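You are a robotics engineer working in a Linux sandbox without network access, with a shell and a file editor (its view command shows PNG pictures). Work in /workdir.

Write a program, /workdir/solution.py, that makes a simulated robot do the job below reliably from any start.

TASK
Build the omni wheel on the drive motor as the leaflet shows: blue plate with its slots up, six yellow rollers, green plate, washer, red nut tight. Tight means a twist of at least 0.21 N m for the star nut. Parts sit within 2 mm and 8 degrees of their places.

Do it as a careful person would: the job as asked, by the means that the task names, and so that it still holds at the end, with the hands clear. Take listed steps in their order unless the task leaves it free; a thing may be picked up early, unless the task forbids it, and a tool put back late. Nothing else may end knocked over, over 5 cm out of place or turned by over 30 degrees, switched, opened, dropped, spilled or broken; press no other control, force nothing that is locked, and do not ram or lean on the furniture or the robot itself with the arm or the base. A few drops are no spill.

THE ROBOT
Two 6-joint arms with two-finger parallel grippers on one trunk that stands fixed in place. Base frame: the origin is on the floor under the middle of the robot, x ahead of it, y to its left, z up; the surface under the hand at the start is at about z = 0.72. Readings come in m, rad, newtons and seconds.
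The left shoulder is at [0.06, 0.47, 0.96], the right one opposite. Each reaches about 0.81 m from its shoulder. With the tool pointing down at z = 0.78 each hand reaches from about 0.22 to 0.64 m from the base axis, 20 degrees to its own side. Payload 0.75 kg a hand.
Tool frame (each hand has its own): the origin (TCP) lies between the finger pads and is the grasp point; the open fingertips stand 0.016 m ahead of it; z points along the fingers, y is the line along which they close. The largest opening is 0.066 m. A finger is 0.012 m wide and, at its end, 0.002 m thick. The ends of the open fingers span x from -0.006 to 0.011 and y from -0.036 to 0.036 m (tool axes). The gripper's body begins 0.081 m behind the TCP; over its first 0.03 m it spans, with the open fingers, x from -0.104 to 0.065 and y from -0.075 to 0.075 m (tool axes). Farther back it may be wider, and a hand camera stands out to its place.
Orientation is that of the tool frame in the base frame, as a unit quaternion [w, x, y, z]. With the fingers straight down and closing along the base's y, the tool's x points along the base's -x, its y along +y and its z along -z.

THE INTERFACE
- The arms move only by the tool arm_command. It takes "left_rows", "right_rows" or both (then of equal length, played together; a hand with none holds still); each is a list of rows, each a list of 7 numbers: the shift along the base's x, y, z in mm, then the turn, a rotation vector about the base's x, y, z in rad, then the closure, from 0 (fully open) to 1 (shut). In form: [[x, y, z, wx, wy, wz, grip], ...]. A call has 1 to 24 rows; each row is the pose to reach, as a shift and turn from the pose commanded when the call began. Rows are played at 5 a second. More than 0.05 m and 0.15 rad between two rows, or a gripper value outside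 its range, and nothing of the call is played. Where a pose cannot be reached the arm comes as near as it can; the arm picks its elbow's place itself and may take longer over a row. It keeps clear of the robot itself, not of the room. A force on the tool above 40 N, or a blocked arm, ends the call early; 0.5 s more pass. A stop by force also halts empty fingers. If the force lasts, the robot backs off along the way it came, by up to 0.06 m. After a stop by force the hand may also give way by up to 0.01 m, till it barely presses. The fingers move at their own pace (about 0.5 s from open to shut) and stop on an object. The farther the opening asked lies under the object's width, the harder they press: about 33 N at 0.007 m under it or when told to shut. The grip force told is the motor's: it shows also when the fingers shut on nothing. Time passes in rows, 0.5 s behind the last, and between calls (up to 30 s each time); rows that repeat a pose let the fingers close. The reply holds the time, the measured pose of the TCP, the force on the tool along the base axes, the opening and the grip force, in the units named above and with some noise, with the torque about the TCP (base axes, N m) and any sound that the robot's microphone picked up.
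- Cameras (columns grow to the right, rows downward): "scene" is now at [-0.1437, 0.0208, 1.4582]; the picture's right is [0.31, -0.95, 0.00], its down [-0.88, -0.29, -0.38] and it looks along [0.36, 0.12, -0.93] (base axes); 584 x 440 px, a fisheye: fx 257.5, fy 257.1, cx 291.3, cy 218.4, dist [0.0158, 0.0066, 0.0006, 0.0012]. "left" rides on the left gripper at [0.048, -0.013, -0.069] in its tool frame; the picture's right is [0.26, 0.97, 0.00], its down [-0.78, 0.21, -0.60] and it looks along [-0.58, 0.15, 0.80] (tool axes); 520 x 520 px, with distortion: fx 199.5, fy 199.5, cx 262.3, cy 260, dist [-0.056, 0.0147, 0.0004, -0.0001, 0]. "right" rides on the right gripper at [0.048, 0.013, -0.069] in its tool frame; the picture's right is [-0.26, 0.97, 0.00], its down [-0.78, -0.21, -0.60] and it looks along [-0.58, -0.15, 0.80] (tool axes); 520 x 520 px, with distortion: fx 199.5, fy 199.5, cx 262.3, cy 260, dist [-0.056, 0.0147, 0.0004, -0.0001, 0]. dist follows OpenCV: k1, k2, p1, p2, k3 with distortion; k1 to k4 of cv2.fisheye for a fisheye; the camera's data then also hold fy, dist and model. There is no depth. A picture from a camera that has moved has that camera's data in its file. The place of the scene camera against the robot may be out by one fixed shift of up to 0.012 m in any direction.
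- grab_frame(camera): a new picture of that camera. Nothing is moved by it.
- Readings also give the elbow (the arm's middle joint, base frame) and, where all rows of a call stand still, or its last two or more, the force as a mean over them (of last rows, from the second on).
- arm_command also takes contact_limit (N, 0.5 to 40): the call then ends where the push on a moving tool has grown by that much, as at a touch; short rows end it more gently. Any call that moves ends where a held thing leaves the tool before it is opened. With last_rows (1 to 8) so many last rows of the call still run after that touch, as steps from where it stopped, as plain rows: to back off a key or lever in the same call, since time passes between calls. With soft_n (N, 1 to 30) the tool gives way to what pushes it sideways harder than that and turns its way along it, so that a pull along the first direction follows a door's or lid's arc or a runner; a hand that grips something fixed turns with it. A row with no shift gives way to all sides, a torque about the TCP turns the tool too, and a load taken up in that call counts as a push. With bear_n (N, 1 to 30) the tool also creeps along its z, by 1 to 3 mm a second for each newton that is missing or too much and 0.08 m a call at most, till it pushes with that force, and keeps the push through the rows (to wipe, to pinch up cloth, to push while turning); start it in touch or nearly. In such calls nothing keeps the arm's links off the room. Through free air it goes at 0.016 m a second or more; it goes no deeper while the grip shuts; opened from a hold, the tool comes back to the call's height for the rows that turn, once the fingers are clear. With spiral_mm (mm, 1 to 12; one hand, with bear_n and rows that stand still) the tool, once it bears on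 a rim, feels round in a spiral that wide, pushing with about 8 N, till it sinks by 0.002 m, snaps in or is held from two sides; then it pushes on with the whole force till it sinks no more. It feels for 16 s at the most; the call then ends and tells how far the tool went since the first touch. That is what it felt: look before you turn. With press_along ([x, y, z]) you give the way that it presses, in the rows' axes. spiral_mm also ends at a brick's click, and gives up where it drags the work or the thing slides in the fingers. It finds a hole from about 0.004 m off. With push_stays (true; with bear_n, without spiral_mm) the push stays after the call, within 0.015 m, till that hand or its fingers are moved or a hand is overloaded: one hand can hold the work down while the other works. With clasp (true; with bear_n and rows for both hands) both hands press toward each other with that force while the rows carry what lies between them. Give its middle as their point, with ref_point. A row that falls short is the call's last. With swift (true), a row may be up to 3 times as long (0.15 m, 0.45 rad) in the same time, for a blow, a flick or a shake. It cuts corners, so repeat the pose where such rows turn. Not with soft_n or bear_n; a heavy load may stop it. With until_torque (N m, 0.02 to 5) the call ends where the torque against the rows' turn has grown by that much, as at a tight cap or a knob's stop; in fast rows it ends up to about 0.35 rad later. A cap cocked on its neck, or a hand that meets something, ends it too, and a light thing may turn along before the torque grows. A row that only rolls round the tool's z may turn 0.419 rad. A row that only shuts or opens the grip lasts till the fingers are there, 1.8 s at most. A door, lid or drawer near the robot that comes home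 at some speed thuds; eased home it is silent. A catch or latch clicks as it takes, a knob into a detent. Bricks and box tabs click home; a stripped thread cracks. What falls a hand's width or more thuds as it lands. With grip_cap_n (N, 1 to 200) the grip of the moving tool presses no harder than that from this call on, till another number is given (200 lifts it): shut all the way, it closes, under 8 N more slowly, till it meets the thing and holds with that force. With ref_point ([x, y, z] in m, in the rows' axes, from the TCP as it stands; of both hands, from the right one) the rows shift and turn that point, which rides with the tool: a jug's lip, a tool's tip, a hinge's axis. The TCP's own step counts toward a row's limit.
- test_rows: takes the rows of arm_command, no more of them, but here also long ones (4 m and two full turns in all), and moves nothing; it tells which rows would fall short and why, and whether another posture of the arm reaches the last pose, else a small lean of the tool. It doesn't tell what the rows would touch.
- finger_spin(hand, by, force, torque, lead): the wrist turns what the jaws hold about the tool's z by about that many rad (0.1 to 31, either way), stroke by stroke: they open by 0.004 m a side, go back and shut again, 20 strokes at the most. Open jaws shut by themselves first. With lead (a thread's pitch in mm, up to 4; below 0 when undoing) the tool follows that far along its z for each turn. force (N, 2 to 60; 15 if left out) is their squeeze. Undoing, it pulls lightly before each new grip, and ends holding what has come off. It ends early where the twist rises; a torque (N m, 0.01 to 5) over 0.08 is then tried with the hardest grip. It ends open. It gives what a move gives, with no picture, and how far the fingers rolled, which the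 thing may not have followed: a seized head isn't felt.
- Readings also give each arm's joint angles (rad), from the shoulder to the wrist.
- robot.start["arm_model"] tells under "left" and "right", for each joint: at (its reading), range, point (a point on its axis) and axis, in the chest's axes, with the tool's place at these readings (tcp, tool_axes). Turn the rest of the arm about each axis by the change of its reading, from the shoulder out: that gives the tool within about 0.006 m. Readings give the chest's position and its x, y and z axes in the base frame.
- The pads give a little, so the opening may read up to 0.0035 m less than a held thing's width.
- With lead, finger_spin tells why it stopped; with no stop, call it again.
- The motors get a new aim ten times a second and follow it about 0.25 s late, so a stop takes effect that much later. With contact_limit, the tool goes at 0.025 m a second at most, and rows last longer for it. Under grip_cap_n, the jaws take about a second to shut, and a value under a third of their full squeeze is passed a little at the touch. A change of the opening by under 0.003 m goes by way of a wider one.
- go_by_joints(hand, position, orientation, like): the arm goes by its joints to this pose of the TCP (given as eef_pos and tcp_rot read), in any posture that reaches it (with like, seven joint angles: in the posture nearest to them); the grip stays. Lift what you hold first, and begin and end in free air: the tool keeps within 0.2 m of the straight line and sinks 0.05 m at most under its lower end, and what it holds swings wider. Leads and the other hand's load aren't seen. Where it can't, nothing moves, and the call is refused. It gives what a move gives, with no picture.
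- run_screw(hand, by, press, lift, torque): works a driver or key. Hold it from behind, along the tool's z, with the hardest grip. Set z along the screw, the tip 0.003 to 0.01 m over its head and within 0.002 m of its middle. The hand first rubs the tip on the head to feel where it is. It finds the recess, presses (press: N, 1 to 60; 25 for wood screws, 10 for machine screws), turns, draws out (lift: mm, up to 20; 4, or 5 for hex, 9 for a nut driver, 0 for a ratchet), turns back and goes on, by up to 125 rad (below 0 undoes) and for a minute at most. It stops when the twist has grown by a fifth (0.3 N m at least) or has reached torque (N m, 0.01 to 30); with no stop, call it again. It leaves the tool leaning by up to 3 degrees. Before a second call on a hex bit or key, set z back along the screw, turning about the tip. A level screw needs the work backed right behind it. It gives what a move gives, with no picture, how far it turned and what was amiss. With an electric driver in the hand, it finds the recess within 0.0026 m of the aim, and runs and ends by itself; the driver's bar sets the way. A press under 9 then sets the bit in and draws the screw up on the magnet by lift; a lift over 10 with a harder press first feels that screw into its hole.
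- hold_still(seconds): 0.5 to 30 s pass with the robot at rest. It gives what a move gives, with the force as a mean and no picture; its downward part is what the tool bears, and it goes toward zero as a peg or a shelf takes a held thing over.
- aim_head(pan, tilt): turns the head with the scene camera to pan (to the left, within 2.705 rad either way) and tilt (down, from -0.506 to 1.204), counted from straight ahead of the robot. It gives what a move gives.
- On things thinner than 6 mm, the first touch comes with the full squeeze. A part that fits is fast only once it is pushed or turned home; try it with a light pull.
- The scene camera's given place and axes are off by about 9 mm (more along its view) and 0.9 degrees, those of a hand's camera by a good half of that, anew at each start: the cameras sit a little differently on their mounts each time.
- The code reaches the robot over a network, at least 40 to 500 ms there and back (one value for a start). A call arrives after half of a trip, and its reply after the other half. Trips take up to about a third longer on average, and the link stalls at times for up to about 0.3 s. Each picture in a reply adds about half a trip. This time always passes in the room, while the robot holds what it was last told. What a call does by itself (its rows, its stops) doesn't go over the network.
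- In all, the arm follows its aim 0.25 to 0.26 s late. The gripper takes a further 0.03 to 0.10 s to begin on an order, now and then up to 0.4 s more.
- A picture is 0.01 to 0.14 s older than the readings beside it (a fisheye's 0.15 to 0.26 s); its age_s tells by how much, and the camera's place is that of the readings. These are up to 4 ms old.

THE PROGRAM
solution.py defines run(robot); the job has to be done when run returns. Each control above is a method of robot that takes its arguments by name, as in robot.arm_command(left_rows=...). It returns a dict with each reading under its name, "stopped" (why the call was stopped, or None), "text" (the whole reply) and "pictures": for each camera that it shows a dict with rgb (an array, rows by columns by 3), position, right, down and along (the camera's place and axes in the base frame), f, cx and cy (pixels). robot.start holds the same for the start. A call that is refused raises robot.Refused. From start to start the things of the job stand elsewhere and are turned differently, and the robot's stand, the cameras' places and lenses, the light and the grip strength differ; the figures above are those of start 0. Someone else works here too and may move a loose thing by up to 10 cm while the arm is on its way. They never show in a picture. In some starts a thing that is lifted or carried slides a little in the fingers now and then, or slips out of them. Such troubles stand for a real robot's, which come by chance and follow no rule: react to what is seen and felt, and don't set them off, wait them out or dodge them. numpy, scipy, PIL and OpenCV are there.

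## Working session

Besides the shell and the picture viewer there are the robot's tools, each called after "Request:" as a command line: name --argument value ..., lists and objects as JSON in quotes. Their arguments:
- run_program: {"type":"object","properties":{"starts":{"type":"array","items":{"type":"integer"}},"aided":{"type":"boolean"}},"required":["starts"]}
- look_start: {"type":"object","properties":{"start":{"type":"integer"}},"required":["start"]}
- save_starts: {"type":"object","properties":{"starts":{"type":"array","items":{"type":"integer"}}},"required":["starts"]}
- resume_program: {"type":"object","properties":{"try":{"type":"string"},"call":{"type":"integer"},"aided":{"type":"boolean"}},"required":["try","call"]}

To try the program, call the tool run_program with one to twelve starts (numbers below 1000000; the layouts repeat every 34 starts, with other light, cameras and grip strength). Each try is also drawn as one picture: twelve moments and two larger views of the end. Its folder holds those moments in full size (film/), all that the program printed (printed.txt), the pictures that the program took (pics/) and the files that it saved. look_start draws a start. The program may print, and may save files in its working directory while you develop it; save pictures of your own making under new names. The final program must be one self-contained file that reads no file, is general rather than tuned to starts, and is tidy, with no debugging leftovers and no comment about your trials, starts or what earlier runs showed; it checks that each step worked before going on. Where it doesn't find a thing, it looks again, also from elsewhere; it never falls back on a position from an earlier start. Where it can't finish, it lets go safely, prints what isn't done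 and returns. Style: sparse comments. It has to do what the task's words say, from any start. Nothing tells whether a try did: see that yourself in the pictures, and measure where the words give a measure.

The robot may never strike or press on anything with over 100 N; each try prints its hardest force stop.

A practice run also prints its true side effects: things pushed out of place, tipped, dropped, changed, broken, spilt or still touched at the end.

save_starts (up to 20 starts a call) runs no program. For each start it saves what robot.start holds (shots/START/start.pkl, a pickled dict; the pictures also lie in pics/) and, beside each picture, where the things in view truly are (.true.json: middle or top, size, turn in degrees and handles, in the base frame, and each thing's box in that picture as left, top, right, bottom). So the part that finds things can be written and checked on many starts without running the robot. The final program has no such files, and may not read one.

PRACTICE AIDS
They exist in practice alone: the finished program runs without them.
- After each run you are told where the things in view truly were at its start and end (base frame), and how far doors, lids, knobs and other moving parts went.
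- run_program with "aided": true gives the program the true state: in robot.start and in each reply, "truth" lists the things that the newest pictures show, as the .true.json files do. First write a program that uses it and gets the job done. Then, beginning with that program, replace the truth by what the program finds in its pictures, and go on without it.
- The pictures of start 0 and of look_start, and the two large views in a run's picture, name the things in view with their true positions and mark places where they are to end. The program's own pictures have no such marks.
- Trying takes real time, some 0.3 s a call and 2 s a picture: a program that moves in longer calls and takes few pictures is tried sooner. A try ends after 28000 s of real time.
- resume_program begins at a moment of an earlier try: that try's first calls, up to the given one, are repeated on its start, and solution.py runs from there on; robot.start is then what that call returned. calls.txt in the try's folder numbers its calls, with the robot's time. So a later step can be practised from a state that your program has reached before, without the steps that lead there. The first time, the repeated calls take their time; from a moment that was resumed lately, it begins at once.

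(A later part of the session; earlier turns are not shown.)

```bash
cd /workdir && cat src/a_head.py src/e_arm.py src/z_run.py; cat dev/mk.sh; cat dev/xl.py
```

```text
"""Builds the omni wheel on the drive motor: blue plate, six rollers, green plate, washer, nut."""
import copy
from contextlib import suppress
from itertools import islice

import cv2
import numpy as np
from scipy import ndimage
from scipy.optimize import linear_sum_assignment
from scipy.spatial import ConvexHull
from scipy.spatial.transform import Rotation

MM = 1e-3
DEG = np.pi / 180
SIXTH = np.pi / 3
UP = np.array([0.0, 0.0, 1.0])
HANDS = ("left", "right")
TABLE = 0.72


# ---------------------------------------------------------------- rigid motions

def rot(v):
    return Rotation.from_rotvec(v).as_matrix()


def rotvec(R):
    return Rotation.from_matrix(R).as_rotvec()


def rz(a):
    c, s = np.cos(a), np.sin(a)
    return np.array([[c, -s, 0], [s, c, 0], [0, 0, 1.0]])


def pose(p=(0, 0, 0), R=None):
    T = np.eye(4)
    T[:3, 3] = p
    if R is not None:
        T[:3, :3] = R
    return T


def inv(T):
    return pose(-T[:3, :3].T @ T[:3, 3], T[:3, :3].T)


def apply(T, X):
    return np.asarray(X) @ T[:3, :3].T + T[:3, 3]


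def shifted(T, d):
    return pose(T[:3, 3] + d, T[:3, :3])


def unit(v):
    return v / np.maximum(np.linalg.norm(v, axis=-1, keepdims=True), 1e-12)


def wrap(a, period=2 * np.pi):
    return (a + period / 2) % period - period / 2


def heading(v):
    return np.arctan2(v[1], v[0])


def flat(a):
    return np.array([np.cos(a), np.sin(a), 0.0])


def gap(A, B):
    """Shift and turn that lead from pose A to pose B."""
    return np.r_[B[:3, 3] - A[:3, 3], rotvec(B[:3, :3] @ A[:3, :3].T)]


def nudged(T, d):
    return pose(T[:3, 3] + d[:3], rot(d[3:]) @ T[:3, :3])


def lever(pivot, point):
    """How a shift and a turn about the pivot move a pose at the point."""
    return np.block([[np.eye(3), np.cross(np.eye(3), point - pivot).T], [np.zeros((3, 3)), np.eye(3)]])


def turn_between(a, b):
    axis = np.cross(a, b)
    return rot(unit(axis) * np.arctan2(np.linalg.norm(axis), a @ b))


# ---------------------------------------------------------------- arms

def rx(a):
    c, s = np.cos(a), np.sin(a)
    return np.array([[1.0, 0, 0], [0, c, -s], [0, s, c]])


def ry(a):
    c, s = np.cos(a), np.sin(a)
    return np.array([[c, 0, s], [0, 1.0, 0], [-s, 0, c]])


DOWN = np.diag([-1.0, 1.0, -1.0])
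AHEAD = ry(np.pi / 2)


def facing(yaw, lean=0.0, side=0.0):
    """Fingers down, the camera looking along yaw; lean tips them that way, side to the left of it."""
    return rz(yaw) @ ry(-lean) @ rx(side) @ DOWN


class Chain:
    """Kinematics of one arm. The angles are signed as for the right arm."""

    def __init__(self, model, chest):
        points = np.array(model["point"])
        self.shoulder = points[1] + chest
        upper = points[3] - points[1]
        self.upper = np.linalg.norm(upper)
        self.fore = np.linalg.norm(points[5] - points[3])
        self.hand = np.linalg.norm(model["tcp"] - points[5])
        self.crook = np.arcsin(upper @ np.cross(model["axis"][1], UP) / self.upper) - model["at"][1]
        mirror = np.sign(model["axis"][0][2])
        self.signs = np.array([mirror, 1, 1, mirror, 1, mirror])
        self.limits = np.array(model["range"])[[0, 1, 3, 4, 5, 6]]
        self.offset, self.stand, self.ahead = np.zeros(6), np.eye(3), AHEAD
        turned = self.fk(np.array(model["at"])[[0, 1, 3, 4, 5, 6]] * self.signs)[:3, :3]
        self.ahead = AHEAD @ rot(rotvec(turned.T @ np.transpose(model["tool_axes"])))

    def frames(self, q):
        """The tool's pose, and each joint's axis and a point on it."""
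        q = q + self.offset
        A = self.stand @ rz(q[0])
        elbow = self.shoulder + self.upper * (A @ ry(q[1] + self.crook))[:, 2]
        B = A @ ry(q[1] + q[2] - np.pi / 2)
        wrist = elbow + self.fore * B[:, 0]
        C = B @ rx(q[3]) @ ry(q[4])
        T = pose(wrist + self.hand * C[:, 0], C @ rx(q[5]) @ self.ahead)
        return (T, np.array([A[:, 2], A[:, 1], A[:, 1], B[:, 0], C[:, 1], C[:, 0]]),
                np.array([self.shoulder, self.shoulder, elbow, wrist, wrist, wrist]))

    def fk(self, q):
        return self.frames(q)[0]

    def jacobian(self, q):
        T, axes, points = self.frames(q)
        return np.c_[np.cross(axes, T[:3, 3] - points), axes].T

    def sag(self, q):
        """How far gravity pulls each joint from its aim."""
        T, axes, points = self.frames(q)
        weight = points[3] + np.array([[0], [0.25], [0.25], [1], [1], [0]]) * (T[:3, 3] - points[3])
        return (np.cross(weight - points, -UP) * axes).sum(1) * [0, 0.040, 0.030, 0.06, 0.022, 0]

    def ik(self, T):
        """Joint angles for a pose, elbow up and wrist bent down; None beyond the reach."""
        w = (T[:3, 3] - self.hand * T[:3, :3] @ self.ahead[0] - self.shoulder) @ self.stand
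        far = np.linalg.norm(w)
        bend = (far ** 2 - self.upper ** 2 - self.fore ** 2) / (2 * self.upper * self.fore)
        if abs(bend) > 1:
            return None
        bend = np.arccos(bend)
        q0 = heading(w)
        q1 = (np.arctan2(np.hypot(w[0], w[1]), w[2]) - self.crook
              - np.arctan2(self.fore * np.sin(bend), self.upper + self.fore * np.cos(bend)))
        q2 = bend + self.crook
        M = (self.stand @ rz(q0) @ ry(q1 + q2 - np.pi / 2)).T @ T[:3, :3] @ self.ahead.T
        return np.array([q0, q1, q2, np.arctan2(M[1, 0], -M[2, 0]), np.arccos(np.clip(M[0, 0], -1, 1)),
                         np.arctan2(M[0, 1], M[0, 2])]) - self.offset

    def ease(self, q):
        """Room in rad to the nearest limit, stretched elbow or straight wrist."""
        if q is None:
            return -1.0
        return min((q - self.limits[:, 0]).min(), (self.limits[:, 1] - q).min(), q[2] - self.crook - 0.2, q[4] - 0.2)


class Trouble(Exception):
    """A step didn't work out."""


class Interrupted(Trouble):
    """A move ended early."""


class Arm:
    """Moves one arm to a fraction of a millimetre by leading each joint through its friction.

    A joint sticks while its aim is within some play around it; the middle and the
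    half width of that play are learnt from the moves."""

    WIDE = 0.066
    PLAY = np.array([4, 10.5, 8, 3, 1.5, 3]) * 1e-3

    def __init__(self, robot, name):
        self.robot, self.name = robot, name
        self.chain = Chain(robot.start["arm_model"][name], np.array(robot.start["chest position"]))
        self.play = np.r_[np.zeros(6), self.PLAY]
        self.doubt = np.diag(np.r_[np.full(6, 0.003), 0.3 * self.PLAY] ** 2)
        self.closure = 0.0
        self.read(robot.start)
        self.sent = self.q.copy()
        self.mount = inv(self.chain.fk(self.q)) @ View(robot.start["pictures"][name]).T
        self.true = copy.deepcopy(self.chain)
        self.held = self.grip = None
        self.adrift = False

    def read(self, reply):
        q = np.array(reply[self.name + "_joint angles"])[[0, 1, 3, 4, 5, 6]] * self.chain.signs
        told = pose(reply[self.name + "_eef_pos"], Rotation.from_quat(np.roll(reply[self.name + "_tcp_rot"], -1)).as_matrix())
        trust = np.array([12, 12, 12, 1.5, 1.5, 1.5])
        J = trust[:, None] * self.chain.jacobian(q)
        self.q = q + np.linalg.solve(J.T @ J + np.eye(6), J.T @ (trust * gap(self.chain.fk(q), told)))
        self.opening = reply[self.name + "_opening"]
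        self.squeeze = reply[self.name + "_grip_force"]
        self.reply = reply

    def tool(self):
        return self.true.fk(self.q)

    def middle(self, q):
        return self.play[:6] - self.chain.sag(q)

    def send(self, aims, **options):
        """Plays joint aims as rows."""
        poses = [self.chain.fk(self.sent)]
        for T in map(self.chain.fk, aims):
            d = gap(poses[-1], T)
            n = 1 + int(max(np.linalg.norm(d[:3]) / 0.048, np.linalg.norm(d[3:]) / 0.145))
            poses += [nudged(poses[-1], d * (i + 1) / n) for i in range(n)]
        for i in range(0, len(poses) - 1, 24):
            rows = np.array([gap(poses[i], T) for T in poses[i + 1:i + 25]])
            self.play_rows(rows, **options)
        self.sent = np.array(aims[-1])

    def play_rows(self, rows, **options):
        rows = np.round(rows * [1e3, 1e3, 1e3, 1, 1, 1], 7)
        rows = np.c_[rows, np.full(len(rows), self.closure)]
        self.read(self.robot.arm_command(**{self.name + "_rows": rows.tolist()}, **options))
        if rows[:, 3:6].any():
            # The tool's commanded turn is met only to a few thousandths of a radian, anew each time.
            spread = 0.003 * np.linalg.pinv(self.chain.jacobian(self.q), 0.01)[:, 3:]
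            self.doubt[:6, :6] += spread @ spread.T
        short = "out of reach" in self.reply["text"]
        if self.reply["stopped"] or short:
            self.sent, self.adrift = self.q + short * self.middle(self.q), True
            raise Interrupted(self.reply["stopped"] or "out of reach")

    def pin(self, q):
        """Goes to nearby angles by the robot's own joint move, which pins down the commanded pose."""
        aim = q + self.middle(q)
        T = self.chain.fk(aim)
        x, y, z, w = Rotation.from_matrix(T[:3, :3]).as_quat().tolist()
        try:
            self.read(self.robot.go_by_joints(hand=self.name, position=T[:3, 3].tolist(), orientation=[w, x, y, z],
                                              like=list(self.reply[self.name + "_joint angles"])))
            self.sent = aim
        except self.robot.Refused:
            L("pin refused")
        self.adrift = False
        self.doubt[:6, :6] += np.eye(6) * 0.002 ** 2

    def confirm(self, q, within):
        """Makes sure that the arm has come to about these angles."""
        if np.linalg.norm(gap(self.chain.fk(q), self.chain.fk(self.q)) * [1, 1, 1, 0.2, 0.2, 0.2]) > within:
            self.adrift = True
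            raise Interrupted("the arm is held up")

    def learn(self, before, way):
        """Takes in where the joints came to rest, having last been led this way."""
        travel = np.abs(self.q - before)
        drift = 0.0002 + 0.004 * min(travel.max(), 0.5)
        self.doubt += drift ** 2 * np.diag(np.r_[0.3, 1, 1, 0.3, 0.3, 0.3, np.full(6, 0.05)])
        for j in range(6):
            slack = self.sent[j] - self.q[j] - self.middle(self.q)[j]
            if abs(slack) > self.play[6 + j]:
                side = np.sign(slack)
            elif way[j] and ((self.q[j] - before[j]) * way[j] > 0.0015 or travel[j] > 0.03):
                side = way[j]
            else:
                continue
            h = np.eye(12)[j] + side * np.eye(12)[6 + j]
            gain = self.doubt @ h / (h @ self.doubt @ h + 0.0009 ** 2)
            self.play += gain * (slack - side * self.play[6 + j])
            self.play = np.r_[np.clip(self.play[:6], -0.012, 0.012), np.clip(self.play[6:], 0.3 * self.PLAY, 2 * self.PLAY)]
            self.doubt -= np.outer(gain, h @ self.doubt)

    def follow(self, path, free=True, settle=0, **options):
        """Takes the joints through these angles; free says that nothing is touched on the way."""
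        if self.adrift:
            self.pin(self.q)
        before, last, way, aims = self.q, self.q, np.zeros(6), []
        for q in path:
            way = np.where(np.abs(q - last) > 2e-4, np.sign(q - last), way)
            if not aims:
                aims.append(last + self.middle(last) + self.play[6:] * way)
            aims.append(q + self.middle(q) + self.play[6:] * way)
            last = q
        self.send(aims + aims[-1:] * settle, **options)
        L("follow", self, path[-1])
        if free:
            self.confirm(path[-1], 14 * MM)
            self.learn(before, way)

    def angles(self, T):
        q = self.true.ik(T)
        if self.chain.ease(q) < -0.1:
            raise Interrupted("out of reach")
        return q

    def glide(self, *poses, pace=0.008, turn=0.06, free=True, **options):
        """Goes along straight lines through these true poses of the tool."""
        path = []
        for A, B in zip((self.tool(),) + poses, poses):
            d = gap(A, B)
            n = 1 + int(max(np.linalg.norm(d[:3]) / pace, np.linalg.norm(d[3:]) / turn))
            path += [self.angles(nudged(A, d * (i + 1) / n)) for i in range(n)]
        self.follow(path, free, **options)

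    def slide(self, goal, point, lax=0.06, free=True):
        """Takes a point of the tool to the goal without commanding a turn, which is the most exact way.

        The higher lax is, the greater a miss is put up with rather than turning a joint back."""
        if self.adrift:
            self.pin(self.q)
        step, start = goal - apply(self.tool(), point), self.chain.fk(self.sent)
        aim = self.chain.ik(shifted(start, step))
        if aim is None:
            raise Interrupted("out of reach")
        q = self.q + aim - self.sent
        end = self.true.fk(q)
        J = lever(end[:3, 3], apply(end, point)) @ self.true.jacobian(q)
        miss = np.r_[apply(end, point) - goal, 0, 0, 0]
        per_shift = np.linalg.inv(self.chain.jacobian(aim))[:, :3]
        slack, load = aim - self.q - self.middle(q), self.sent - self.q - self.middle(self.q)
        low, high = np.minimum(-self.play[6:], load), np.maximum(self.play[6:], load)
        grid, extra = np.mgrid[-1:1:21j, -1:1:21j, -1:1:21j].reshape(3, -1).T * [2.5, 8, 5] @ rz(q[0]).T * MM, 0
        for scale in (1, 0.2, 0.04):
            extras = extra + scale * grid
            pull = slack + extras @ per_shift.T
            moved = pull - np.clip(pull, low, high)
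            off = (miss + (self.q + moved - q) @ J.T) * [1, 1, 0.5, 0.02, 0.02, 0.02]
            best = np.argmin((off ** 2).sum(1) + ((lax * extras) ** 2).sum(1))
            extra = extras[best]
        aim, before = self.chain.ik(shifted(start, step + extra)), self.q
        if aim is None:
            raise Interrupted("out of reach")
        n = 1 + int(np.linalg.norm(step) / 0.004)
        self.play_rows(np.outer(np.minimum(np.arange(1, n + 2) / n, 1), np.r_[step + extra, 0, 0, 0]))
        self.sent = aim
        L("slide", self, before, moved[best], step, extra, apply(self.tool(), point) - goal)
        if free:
            self.confirm(before + moved[best], 5 * MM)
            self.learn(before, np.sign(moved[best]))

    def slant(self, T):
        """The drift per height of a descent to T that leaves the most room for correcting it.

        Neither the shoulder nor the elbow should have to turn back on the way."""
        q = self.angles(T)
        rates = np.linalg.inv(self.true.jacobian(q))[1:3, :3]
        outward = flat(q[0])
        bounds = (rates @ UP) / (rates @ outward)
        drift = (max([-0.3, *bounds[bounds < 0]]) + min([0.3, *bounds[bounds >= 0]])) / 2
        return -outward * np.clip(drift, -0.12, 0.12)

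    def land(self, aim, point, gate, look, within):
        """Comes down till a point of the tool is where it would be at the pose aim().

        From gate mm above it, look() may still change the aim."""
        def above(up):
            return shifted(aim(), MM * (up * UP + min(up, 10) * self.slant(aim())))

        def miss(up):
            return gap(self.tool() @ pose(point), above(up) @ pose(point))

        for attempt in range(5):
            self.glide(above(gate + 14), above(gate + 6), pace=0.0045)
            self.slide(apply(above(gate), point), point, 0.15)
            look()
            L("gate", mmdeg(miss(gate)))
            if np.linalg.norm(miss(gate)[:2]) > 3 * MM or np.linalg.norm(miss(gate)[3:]) > 0.035:
                continue
            self.slide(apply(above(0.4 * gate), point), point, 0.12)
            for lax in (0.07, 0.04, 0.04):
                self.slide(apply(aim(), point), point, lax)
                if np.linalg.norm(miss(0)[:3] * [1, 1, 0.4]) < within * (1 + attempt / 3):
                    L("landed", mmdeg(miss(0)))
                    return
        raise Interrupted("the arm doesn't come to its aim")

    def wiggle(self):
        """Rubs the tool round in a widening circle and to and fro about the vertical, by the wrist alone."""
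        a = np.arange(1, 23) * np.pi / 4
        radius = np.interp(a, [0, 12, 16, 18], [1.5, 4.5, 4.5, 1]) * MM
        moves = np.c_[radius * np.cos(a), radius * np.sin(a), 10 * radius * np.sin(0.7 * a)]
        turns = moves @ np.linalg.pinv(self.chain.jacobian(self.q)[[0, 1, 5], 3:], 0.02).T
        self.send([self.sent + np.r_[0, 0, 0, turn] for turn in turns] + [self.sent])

    def rest(self):
        self.read(self.robot.hold_still(seconds=0.5))

    def relax(self):
        """Stops pushing on whatever the tool touches."""
        self.follow([self.q], False)

    def divide(self, a, b, step):
        """Joint angles from a to b, a row apart."""
        poses = [self.chain.fk(q) for q in np.linspace(a, b, 9)]
        rate = max(max(np.linalg.norm(d[:3]) / step, np.linalg.norm(d[3:]) / 0.12)
                   for d in map(gap, poses, poses[1:]))
        return list(np.linspace(a, b, 2 + int(8 * rate))[1:])

    def jaws(self, width, **options):
        closure = float(np.clip(1 - width / self.WIDE, 0, 1))
        if closure != self.closure:
            self.closure = closure
            self.play_rows(np.zeros((2, 6)), **options)


def run(robot):
    job = Job(robot)
    try:
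        job.build()
    except (Hopeless, Trouble, robot.Refused) as reason:
        print(f"Giving up: {reason}.")
    try:
        job.persist(job.withdraw)
    except Hopeless as reason:
        print(f"The hands are not clear: {reason}.")
    print("The wheel is built and its nut is tight." if job.tight else f"Not done: {job.undone()}.")
# dev/mk.sh [exp.py|-] [runfolder call]
cd /workdir; cat $(ls src/*.py | grep -v z_run) dev/xl.py > solution.py
if [ -n "$1" ] && [ "$1" != "-" ]; then cat $1 >> solution.py; fi
if [ -n "$2" ]; then python3 -c "
import base64,zlib;print('_RESUME=($3,',base64.b64encode(zlib.compress(open('runs/$2/ck$3.pkl','rb').read())),')')" >> solution.py; else echo "_RESUME=None" >> solution.py; fi
python3 -m py_compile solution.py; date
import pickle,time,io,base64,zlib,traceback,os
np.set_printoptions(precision=4,suppress=True,linewidth=200)
_LOG=[]; _FITS=[]; _CALLS=[]; _REC=[None]
_NAMES={'blue plate':'slotted plate','roller':'wheel roller','green plate':'cover plate','washer':'thick washer','nut':'star nut'}
_MID={'blue plate':-4.0,'roller':0,'green plate':8,'washer':2.5,'nut':12.5}
def mmdeg(g): return np.round(g*[1e3,1e3,1e3,1/DEG,1/DEG,1/DEG],1).tolist()
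def _show(x):
    if isinstance(x,Thing):
        T=x.place(); p=apply(T,[0,0,_MID.get(x.kind.name,0)*MM]); s=f"{x.kind.name}@{np.round(p*1e3,1).tolist()} yaw {heading(T[:3,0])/DEG:.1f} tilt {(np.arcsin(abs(T[2,0])) if x.kind is ROLLER else np.arccos(min(T[2,2],1)))/DEG:.1f}"
        tr=[t for t in (_REC[0].truth or []) if t['name']==_NAMES.get(x.kind.name)]
        if tr:
            t=min(tr,key=lambda t:np.linalg.norm(t['centre']-p)); s+=f" | err {np.round((p-t['centre'])*1e3,1).tolist()} yaw {wrap(heading(T[:3,0])-t['yaw']*DEG,x.kind.period or 1e-9)/DEG:.1f} tilt {t['tilt']}"
        return s
    return str(x)
class _P(pickle.Pickler):
    def persistent_id(s,o):
        if o is _REC[0]: return 'robot'
        return s.names.get(id(o))
class _U(pickle.Unpickler):
    def persistent_load(s,n): return _REC[0] if n=='robot' else _named()[n]
def _named():
    d={k:v for k,v in globals().items() if isinstance(v,(Kind,Shape)) or (isinstance(v,type) and v.__module__==Job.__module__)}
    for k,v in list(d.items()):
        if isinstance(v,Kind): d.update({f'{k}.{i}':g for i,g in enumerate(v.grips)})
    return d
def _flush():
    open('log.txt','w').write('\n'.join(_LOG)+'\n'); pickle.dump((_FITS,_CALLS),open('log.pkl','wb'))
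def L(*a):
    r=_REC[0]
    if a[0]=='fit':
        _,view,thing,fit,d,blur=a; name=thing.kind.name if thing else 'fingers'
        _FITS.append(dict(n=r.pic,cam=view.arm.name,name=name,T=fit.T,share=fit.share,count=fit.count,odd=fit.odd,blur=blur,d=d,opening=view.arm.opening,lens=r.job.gauge.lens[view.arm.name],camera=r.job.gauge.camera(view.arm),
            others=[(t.kind.name,t.place()) for t in r.job.gauge.things if t is not thing]))
        _LOG.append(f"{r.n:4d}      fit#{len(_FITS)-1} {name} pic {r.pic} share {fit.share:.2f} n {fit.count:.0f} odd {fit.odd:.0f} blur {blur:.1f} d {mmdeg(d)}")
    elif a[0]=='slide':
        _,arm,before,pred,step,extra,err=a; f=lambda v,k=1:np.round(v*1e3,k).tolist()
        _LOG.append(f"{r.n:4d} {r.clock:5.0f}   slide {f(step)} extra {f(extra)} err {f(err)} | q-pred {f(arm.q-before-pred)} pred {[int(x) for x in f(pred,0)]}")
    elif a[0]=='follow':
        _,arm,q=a; _LOG.append(f"{r.n:4d} {r.clock:5.0f}   follow {arm.name[0]} err {mmdeg(gap(arm.true.fk(q),arm.tool()))} half {np.round(arm.play[6:]*1e3,1).tolist()} bend {arm.q[2]-arm.chain.crook:.2f}")
    elif a[0]=='checkpoint':
        b=io.BytesIO(); p=_P(b); p.names={id(v):k for k,v in _named().items()}
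        for arm in a[1].arms: arm.reply={k:v for k,v in arm.reply.items() if k not in('pictures','truth')}
        v=a[1].head_view; v.maps={}; v.rgb=v.rgb.astype(np.uint8); p.dump(a[1:]); v.rgb=v.rgb.astype(np.float32); open(f'ck{r.n}.pkl','wb').write(b.getvalue()); _LOG.append(f'{r.n:4d} {r.clock:5.0f} checkpoint'); _flush()
    else: _LOG.append(f'{r.n:4d} {r.clock:5.0f} '+' '.join(map(_show,a))); r.troubles+=a[0]=='trouble' and 'anew' not in str(a[1])
class Recorder:
    def __init__(s,robot,n=0): s._r=robot; s.start=robot.start; s.Refused=robot.Refused; s.n=n; s.pic=0; s.clock=robot.start.get('clock',0); s.truth=None; s.troubles=0
    def __getattr__(s,name):
        f=getattr(s._r,name)
        def call(**k):
            if s.clock>_CAP[0] or s.troubles>_CAP[1]: raise _Stop('cap')
            s.n+=1; r=f(**k); s.clock=r.get('clock',s.clock)
            if name=='grab_frame':
                s.pic=s.n
                if r.get('truth'): s.truth=r['truth']['things'] if isinstance(r['truth'],dict) else r['truth']
            _CALLS.append((s.n,name,k,{a:b for a,b in r.items() if a!='pictures'}))
            if r.get('stopped'): L('STOPPED',r['stopped'])
            if 'sound' in r and r['sound']: L('SOUND',r['sound'])
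            return r
        return call
def run(robot):
    t0=time.time(); r=_REC[0]=Recorder(robot,_RESUME[0] if _RESUME else 0)
    try:
        if _RESUME:
            state=_U(io.BytesIO(zlib.decompress(base64.b64decode(_RESUME[1])))).load(); r.job=state[0]; r.job.head_view.rgb=r.job.head_view.rgb.astype(np.float32); resume(*state)
        else:
            r.job=Job(r); main(r.job)
    except BaseException:
        L(traceback.format_exc()); print(traceback.format_exc().splitlines()[-1][-100:])
    _flush(); print('real',round(time.time()-t0),'sim',round(r.clock),'calls',r.n,'troubles',r.troubles)
def main(job):
    job.build(); job.persist(job.withdraw); print('tight',job.tight)
def resume(job):
    job.assemble(); job.persist(job.withdraw); print('tight',job.tight)
class _Stop(BaseException): pass
_CAP=[2500,8]
```

```bash
cd /workdir && sed -n 333,500p src/k_job.py
```

```text
                put = [self.placing(arm, seat, grip, grip.T)[0] if grip.final else np.inf for seat in seats]
                strain = np.add.outer(take, np.minimum(put, RELAY)) + 0.3 * (arm is not self.active)
                ways.update({(i, j): (arm, things[i], grip, seats[j]) for i, j in np.argwhere(strain < best)})
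                best = np.minimum(best, strain)
        pairs = [pair for pair in zip(*linear_sum_assignment(best)) if pair in ways]
        L("choose", best.round(1).tolist())
        if not pairs:
            for thing in things:
                self.lose(thing)
            raise Trouble(f"the {kind.name} is out of reach")

        def urgency(pair):
            arm, thing, _, seat = ways[pair]
            far = np.linalg.norm(seat.place()[:3, 3] - arm.true.shoulder)
            return self.aloft(thing), best[pair] < RELAY, arm is self.active, far

        return ways[max(pairs, key=urgency)]

    def free_spots(self, kind, arms):
        """Bare places on the table with room for a part, those handiest for the arms first."""
        X, free = bare_table(self.head_view, self.room())
        for p, radius in [(t.T[:3, 3], t.kind.radius) for t in self.gauge.things if not t.holder] + self.blocked:
            free = np.minimum(free, np.linalg.norm((X - p)[:, :2], axis=1) - radius)
        free = np.minimum(free, STAND.depth(apply(inv(self.leaflet), X))) - kind.radius
        cost = sum(np.maximum(np.linalg.norm((X - arm.true.shoulder)[:, :2], axis=1), 0.53) for arm in arms)
        cost = np.where((free > 0.004) & on_table(self.room(), X, 0.045), cost - 4 * np.minimum(free, 0.025), np.inf)
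        while cost.min() < np.inf:
            p = X[cost.argmin()]
            cost[np.linalg.norm(X - p, axis=1) < 0.03] = np.inf
            yield p

    def stopover(self, arm, seats):
        """A place on the table for the part in the hand, from which it can be taken to one of the seats."""
        kind = arm.held.kind
        onward = [(min([np.inf] + [self.placing(other, seat, grip, grip.T)[0] for seat in seats]), other, grip)
                  for other in self.arms for grip in kind.grips if grip.final]
        onward = sorted((way for way in onward if way[0] < np.inf), key=lambda way: way[0])
        best = (np.inf, None, None)
        # A part that has swung round in the fingers may have to be set down on its edge.
        for turns in (kind.turns[::2], kind.tumbles):
            for n, p in enumerate(islice(self.free_spots(kind, [arm] + [way[1] for way in onward[:1]]), 60)):
                for R in rot(turns):
                    tilt = np.hypot(*R[:2, 2])
                    up = kind.rest + kind.radius * tilt
                    seat = Seat(kind, None, pose(p + up * UP, R), (9, 3, -1.5), 6, -up / MM)
                    put, twin = self.placing(arm, seat, arm.grip, inv(arm.held.T))
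                    put += 6 * tilt
                    total = put + (RELAY if onward else 0)
                    for strain, other, grip in onward:
                        if put + strain + 1 < min(total, best[0]):
                            lying = Thing(kind, pose(p + kind.rest * UP, rz(heading(R[:, 0]))))
                            total = min(total, put + strain + self.taking(other, lying, grip, not self.seats)[0])
                    best = min(best, (total, seat, twin), key=lambda b: b[0])
                if best[0] < 5 + 0.6 * n:
                    break
            if best[1]:
                L("stopover", best[0], n, best[1].T[:3, 3])
                return best[1:]
        raise Hopeless(f"there is no place to set the {kind.name} down")

    # ------------------------------------------------------------ handling

    def close_in(self, arm, thing, grip, choice):
        """Brings the open fingers around a thing; choice() gives the tool's pose in its frame."""
        arm.jaws(grip.opening)
        for looks in range(5):
            way = choice()
            if way is None:
                raise Trouble(f"the {thing.kind.name} can't be gripped that way")
            above = shifted(thing.T @ way, HOVER * UP)
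            if np.abs(gap(arm.tool(), above) / np.repeat([0.005, 0.2], 3)).max() > 1 or arm.adrift:
                self.travel(arm, arm.angles(above))
                self.gauge.loosen(thing, [1.5, 1.5, 2.5, 20, 20, 30])
            elif looks:
                break
            self.look_for(arm, thing)

        def aim(up):
            return shifted(thing.T @ way, (up + self.trim.get((arm, grip), 0)) * UP)

        arm.land(lambda: aim(2 * MM), TIP, grip.depth / MM + 2, lambda: self.look_for(arm, thing), 1.0 * MM)
        arm.slide(apply(aim(0), TIP), TIP, 0.1, False)

    def squeeze(self, arm, kind, grip):
        arm.jaws(0)
        L("closed", arm.opening, arm.squeeze)
        if not -5 * MM < arm.opening - grip.width < 2 * MM:
            # Too wide a grip has met something lower down, too narrow a one has passed over the part.
            trim = self.trim.get((arm, grip), 0) + np.sign(arm.opening - grip.width) * MM
            self.trim[arm, grip] = np.clip(trim, -1 * MM, 2 * MM)
            arm.jaws(max(grip.opening, arm.opening + 10 * MM))
            raise Trouble(f"the grip on the {kind.name} failed")

    def fetch(self, arm, thing, grip):
        self.setbacks.append((arm, grip, thing.T[:3, 3]))
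        self.close_in(arm, thing, grip, lambda: self.taking(arm, thing, grip)[1])
        self.squeeze(arm, thing.kind, grip)
        self.setbacks.pop()
        self.drop(thing)
        thing.T = inv(arm.tool()) @ thing.T
        thing.T[1, 3] = 0
        thing.holder, arm.held, arm.grip = arm, thing, grip
        self.gauge.expect(thing, [1, 0.4, 1, 30, 60, 30])
        arm.glide(shifted(arm.tool(), HOVER * UP), free=False)
        self.look_down(arm)

    def look_for(self, arm, thing):
        if not self.gauge.track(self.picture(arm), thing):
            self.lose(thing)
            raise Trouble(f"the {thing.kind.name} is no longer where it was")
        self.gauge.level(thing)
        L("seen", thing)

    def look_down(self, arm, seat=None):
        """Measures the part in the hand and what it is to go on."""
        view = self.picture(arm)
        if not self.gauge.track(view, arm.held) and (seat is None or seat.base):
            raise Trouble(f"the {arm.held.kind.name} can't be made out in the hand")
        L("held", mmdeg(min((gap(pose(), arm.held.T @ w @ arm.grip.T) for w in arm.held.kind.twins), key=lambda d: np.linalg.norm(d[3:]))), arm.held)
        if seat and seat.base:
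            self.gauge.measure(view, self.motor, 0.45)
            self.review_base(view, seat)

    def lower(self, arm, seat, twin):
        """Takes the part in the hand down to its seat."""
        thing = arm.held
        # The pictures tell least along the line of sight, so further tries vary the aim that way.
        sight = unit((seat.tool(twin @ inv(thing.T)) @ self.gauge.lens[arm.name])[:3, 2] * [1, 1, 0])
        vary = (0, 1.2, -1.2, 0, 2.2, -2.2)[seat.tries % 6] * MM * sight

        def aim(up):
            return shifted(seat.tool(twin @ inv(thing.T), up), vary)

        def height():
            return thing.place()[2, 3] - apply(aim(0), thing.T[:3, 3])[2]

        self.travel(arm, arm.angles(aim(seat.hover)))
        self.look_down(arm, seat)
        arm.land(lambda: aim(seat.stages[0]), thing.T[:3, 3], 8, lambda: self.look_down(arm, seat),
                 (0.65 if seat.base else 2) * MM)
        seat.tries += 1
        for up in seat.stages[1:]:
            enough = max(up + 2.5 * MM, seat.slack) if up > seat.stages[-1] else seat.slack
            for push in range(3):
                arm.slide(apply(aim(up), thing.T[:3, 3]), thing.T[:3, 3], 0.2, False)
                if height() > enough and seat.base and (push or height() > up + 3.5 * MM):
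                    L("wiggle", height() / MM)
                    arm.wiggle()
                    L("wiggled", height() / MM)
                if height() < enough or (push and height() > up + 3.5 * MM):
                    break
            if height() > enough:
                L("down", height() / MM)
                arm.relax()
                raise Trouble(f"the {thing.kind.name} doesn't go down")
        L("down", height() / MM)

    def let_go(self, arm, seat):
        """Releases the part in the hand and rises; says whether it is then seen about there."""
        thing = arm.held
        arm.jaws(arm.grip.width + 5 * MM)
        thing.T, thing.holder, arm.held = thing.place(), None, None
        if seat.base:
            thing.T[2, 3] = seat.place()[2, 3]
        self.gauge.tie(thing, seat.base or self.motor, [1, 1, 2, 30, 30, 40])
        self.loose.append(thing)
        arm.glide(shifted(arm.tool(), seat.hover * UP), free=False)
        arm.jaws(arm.WIDE)
```

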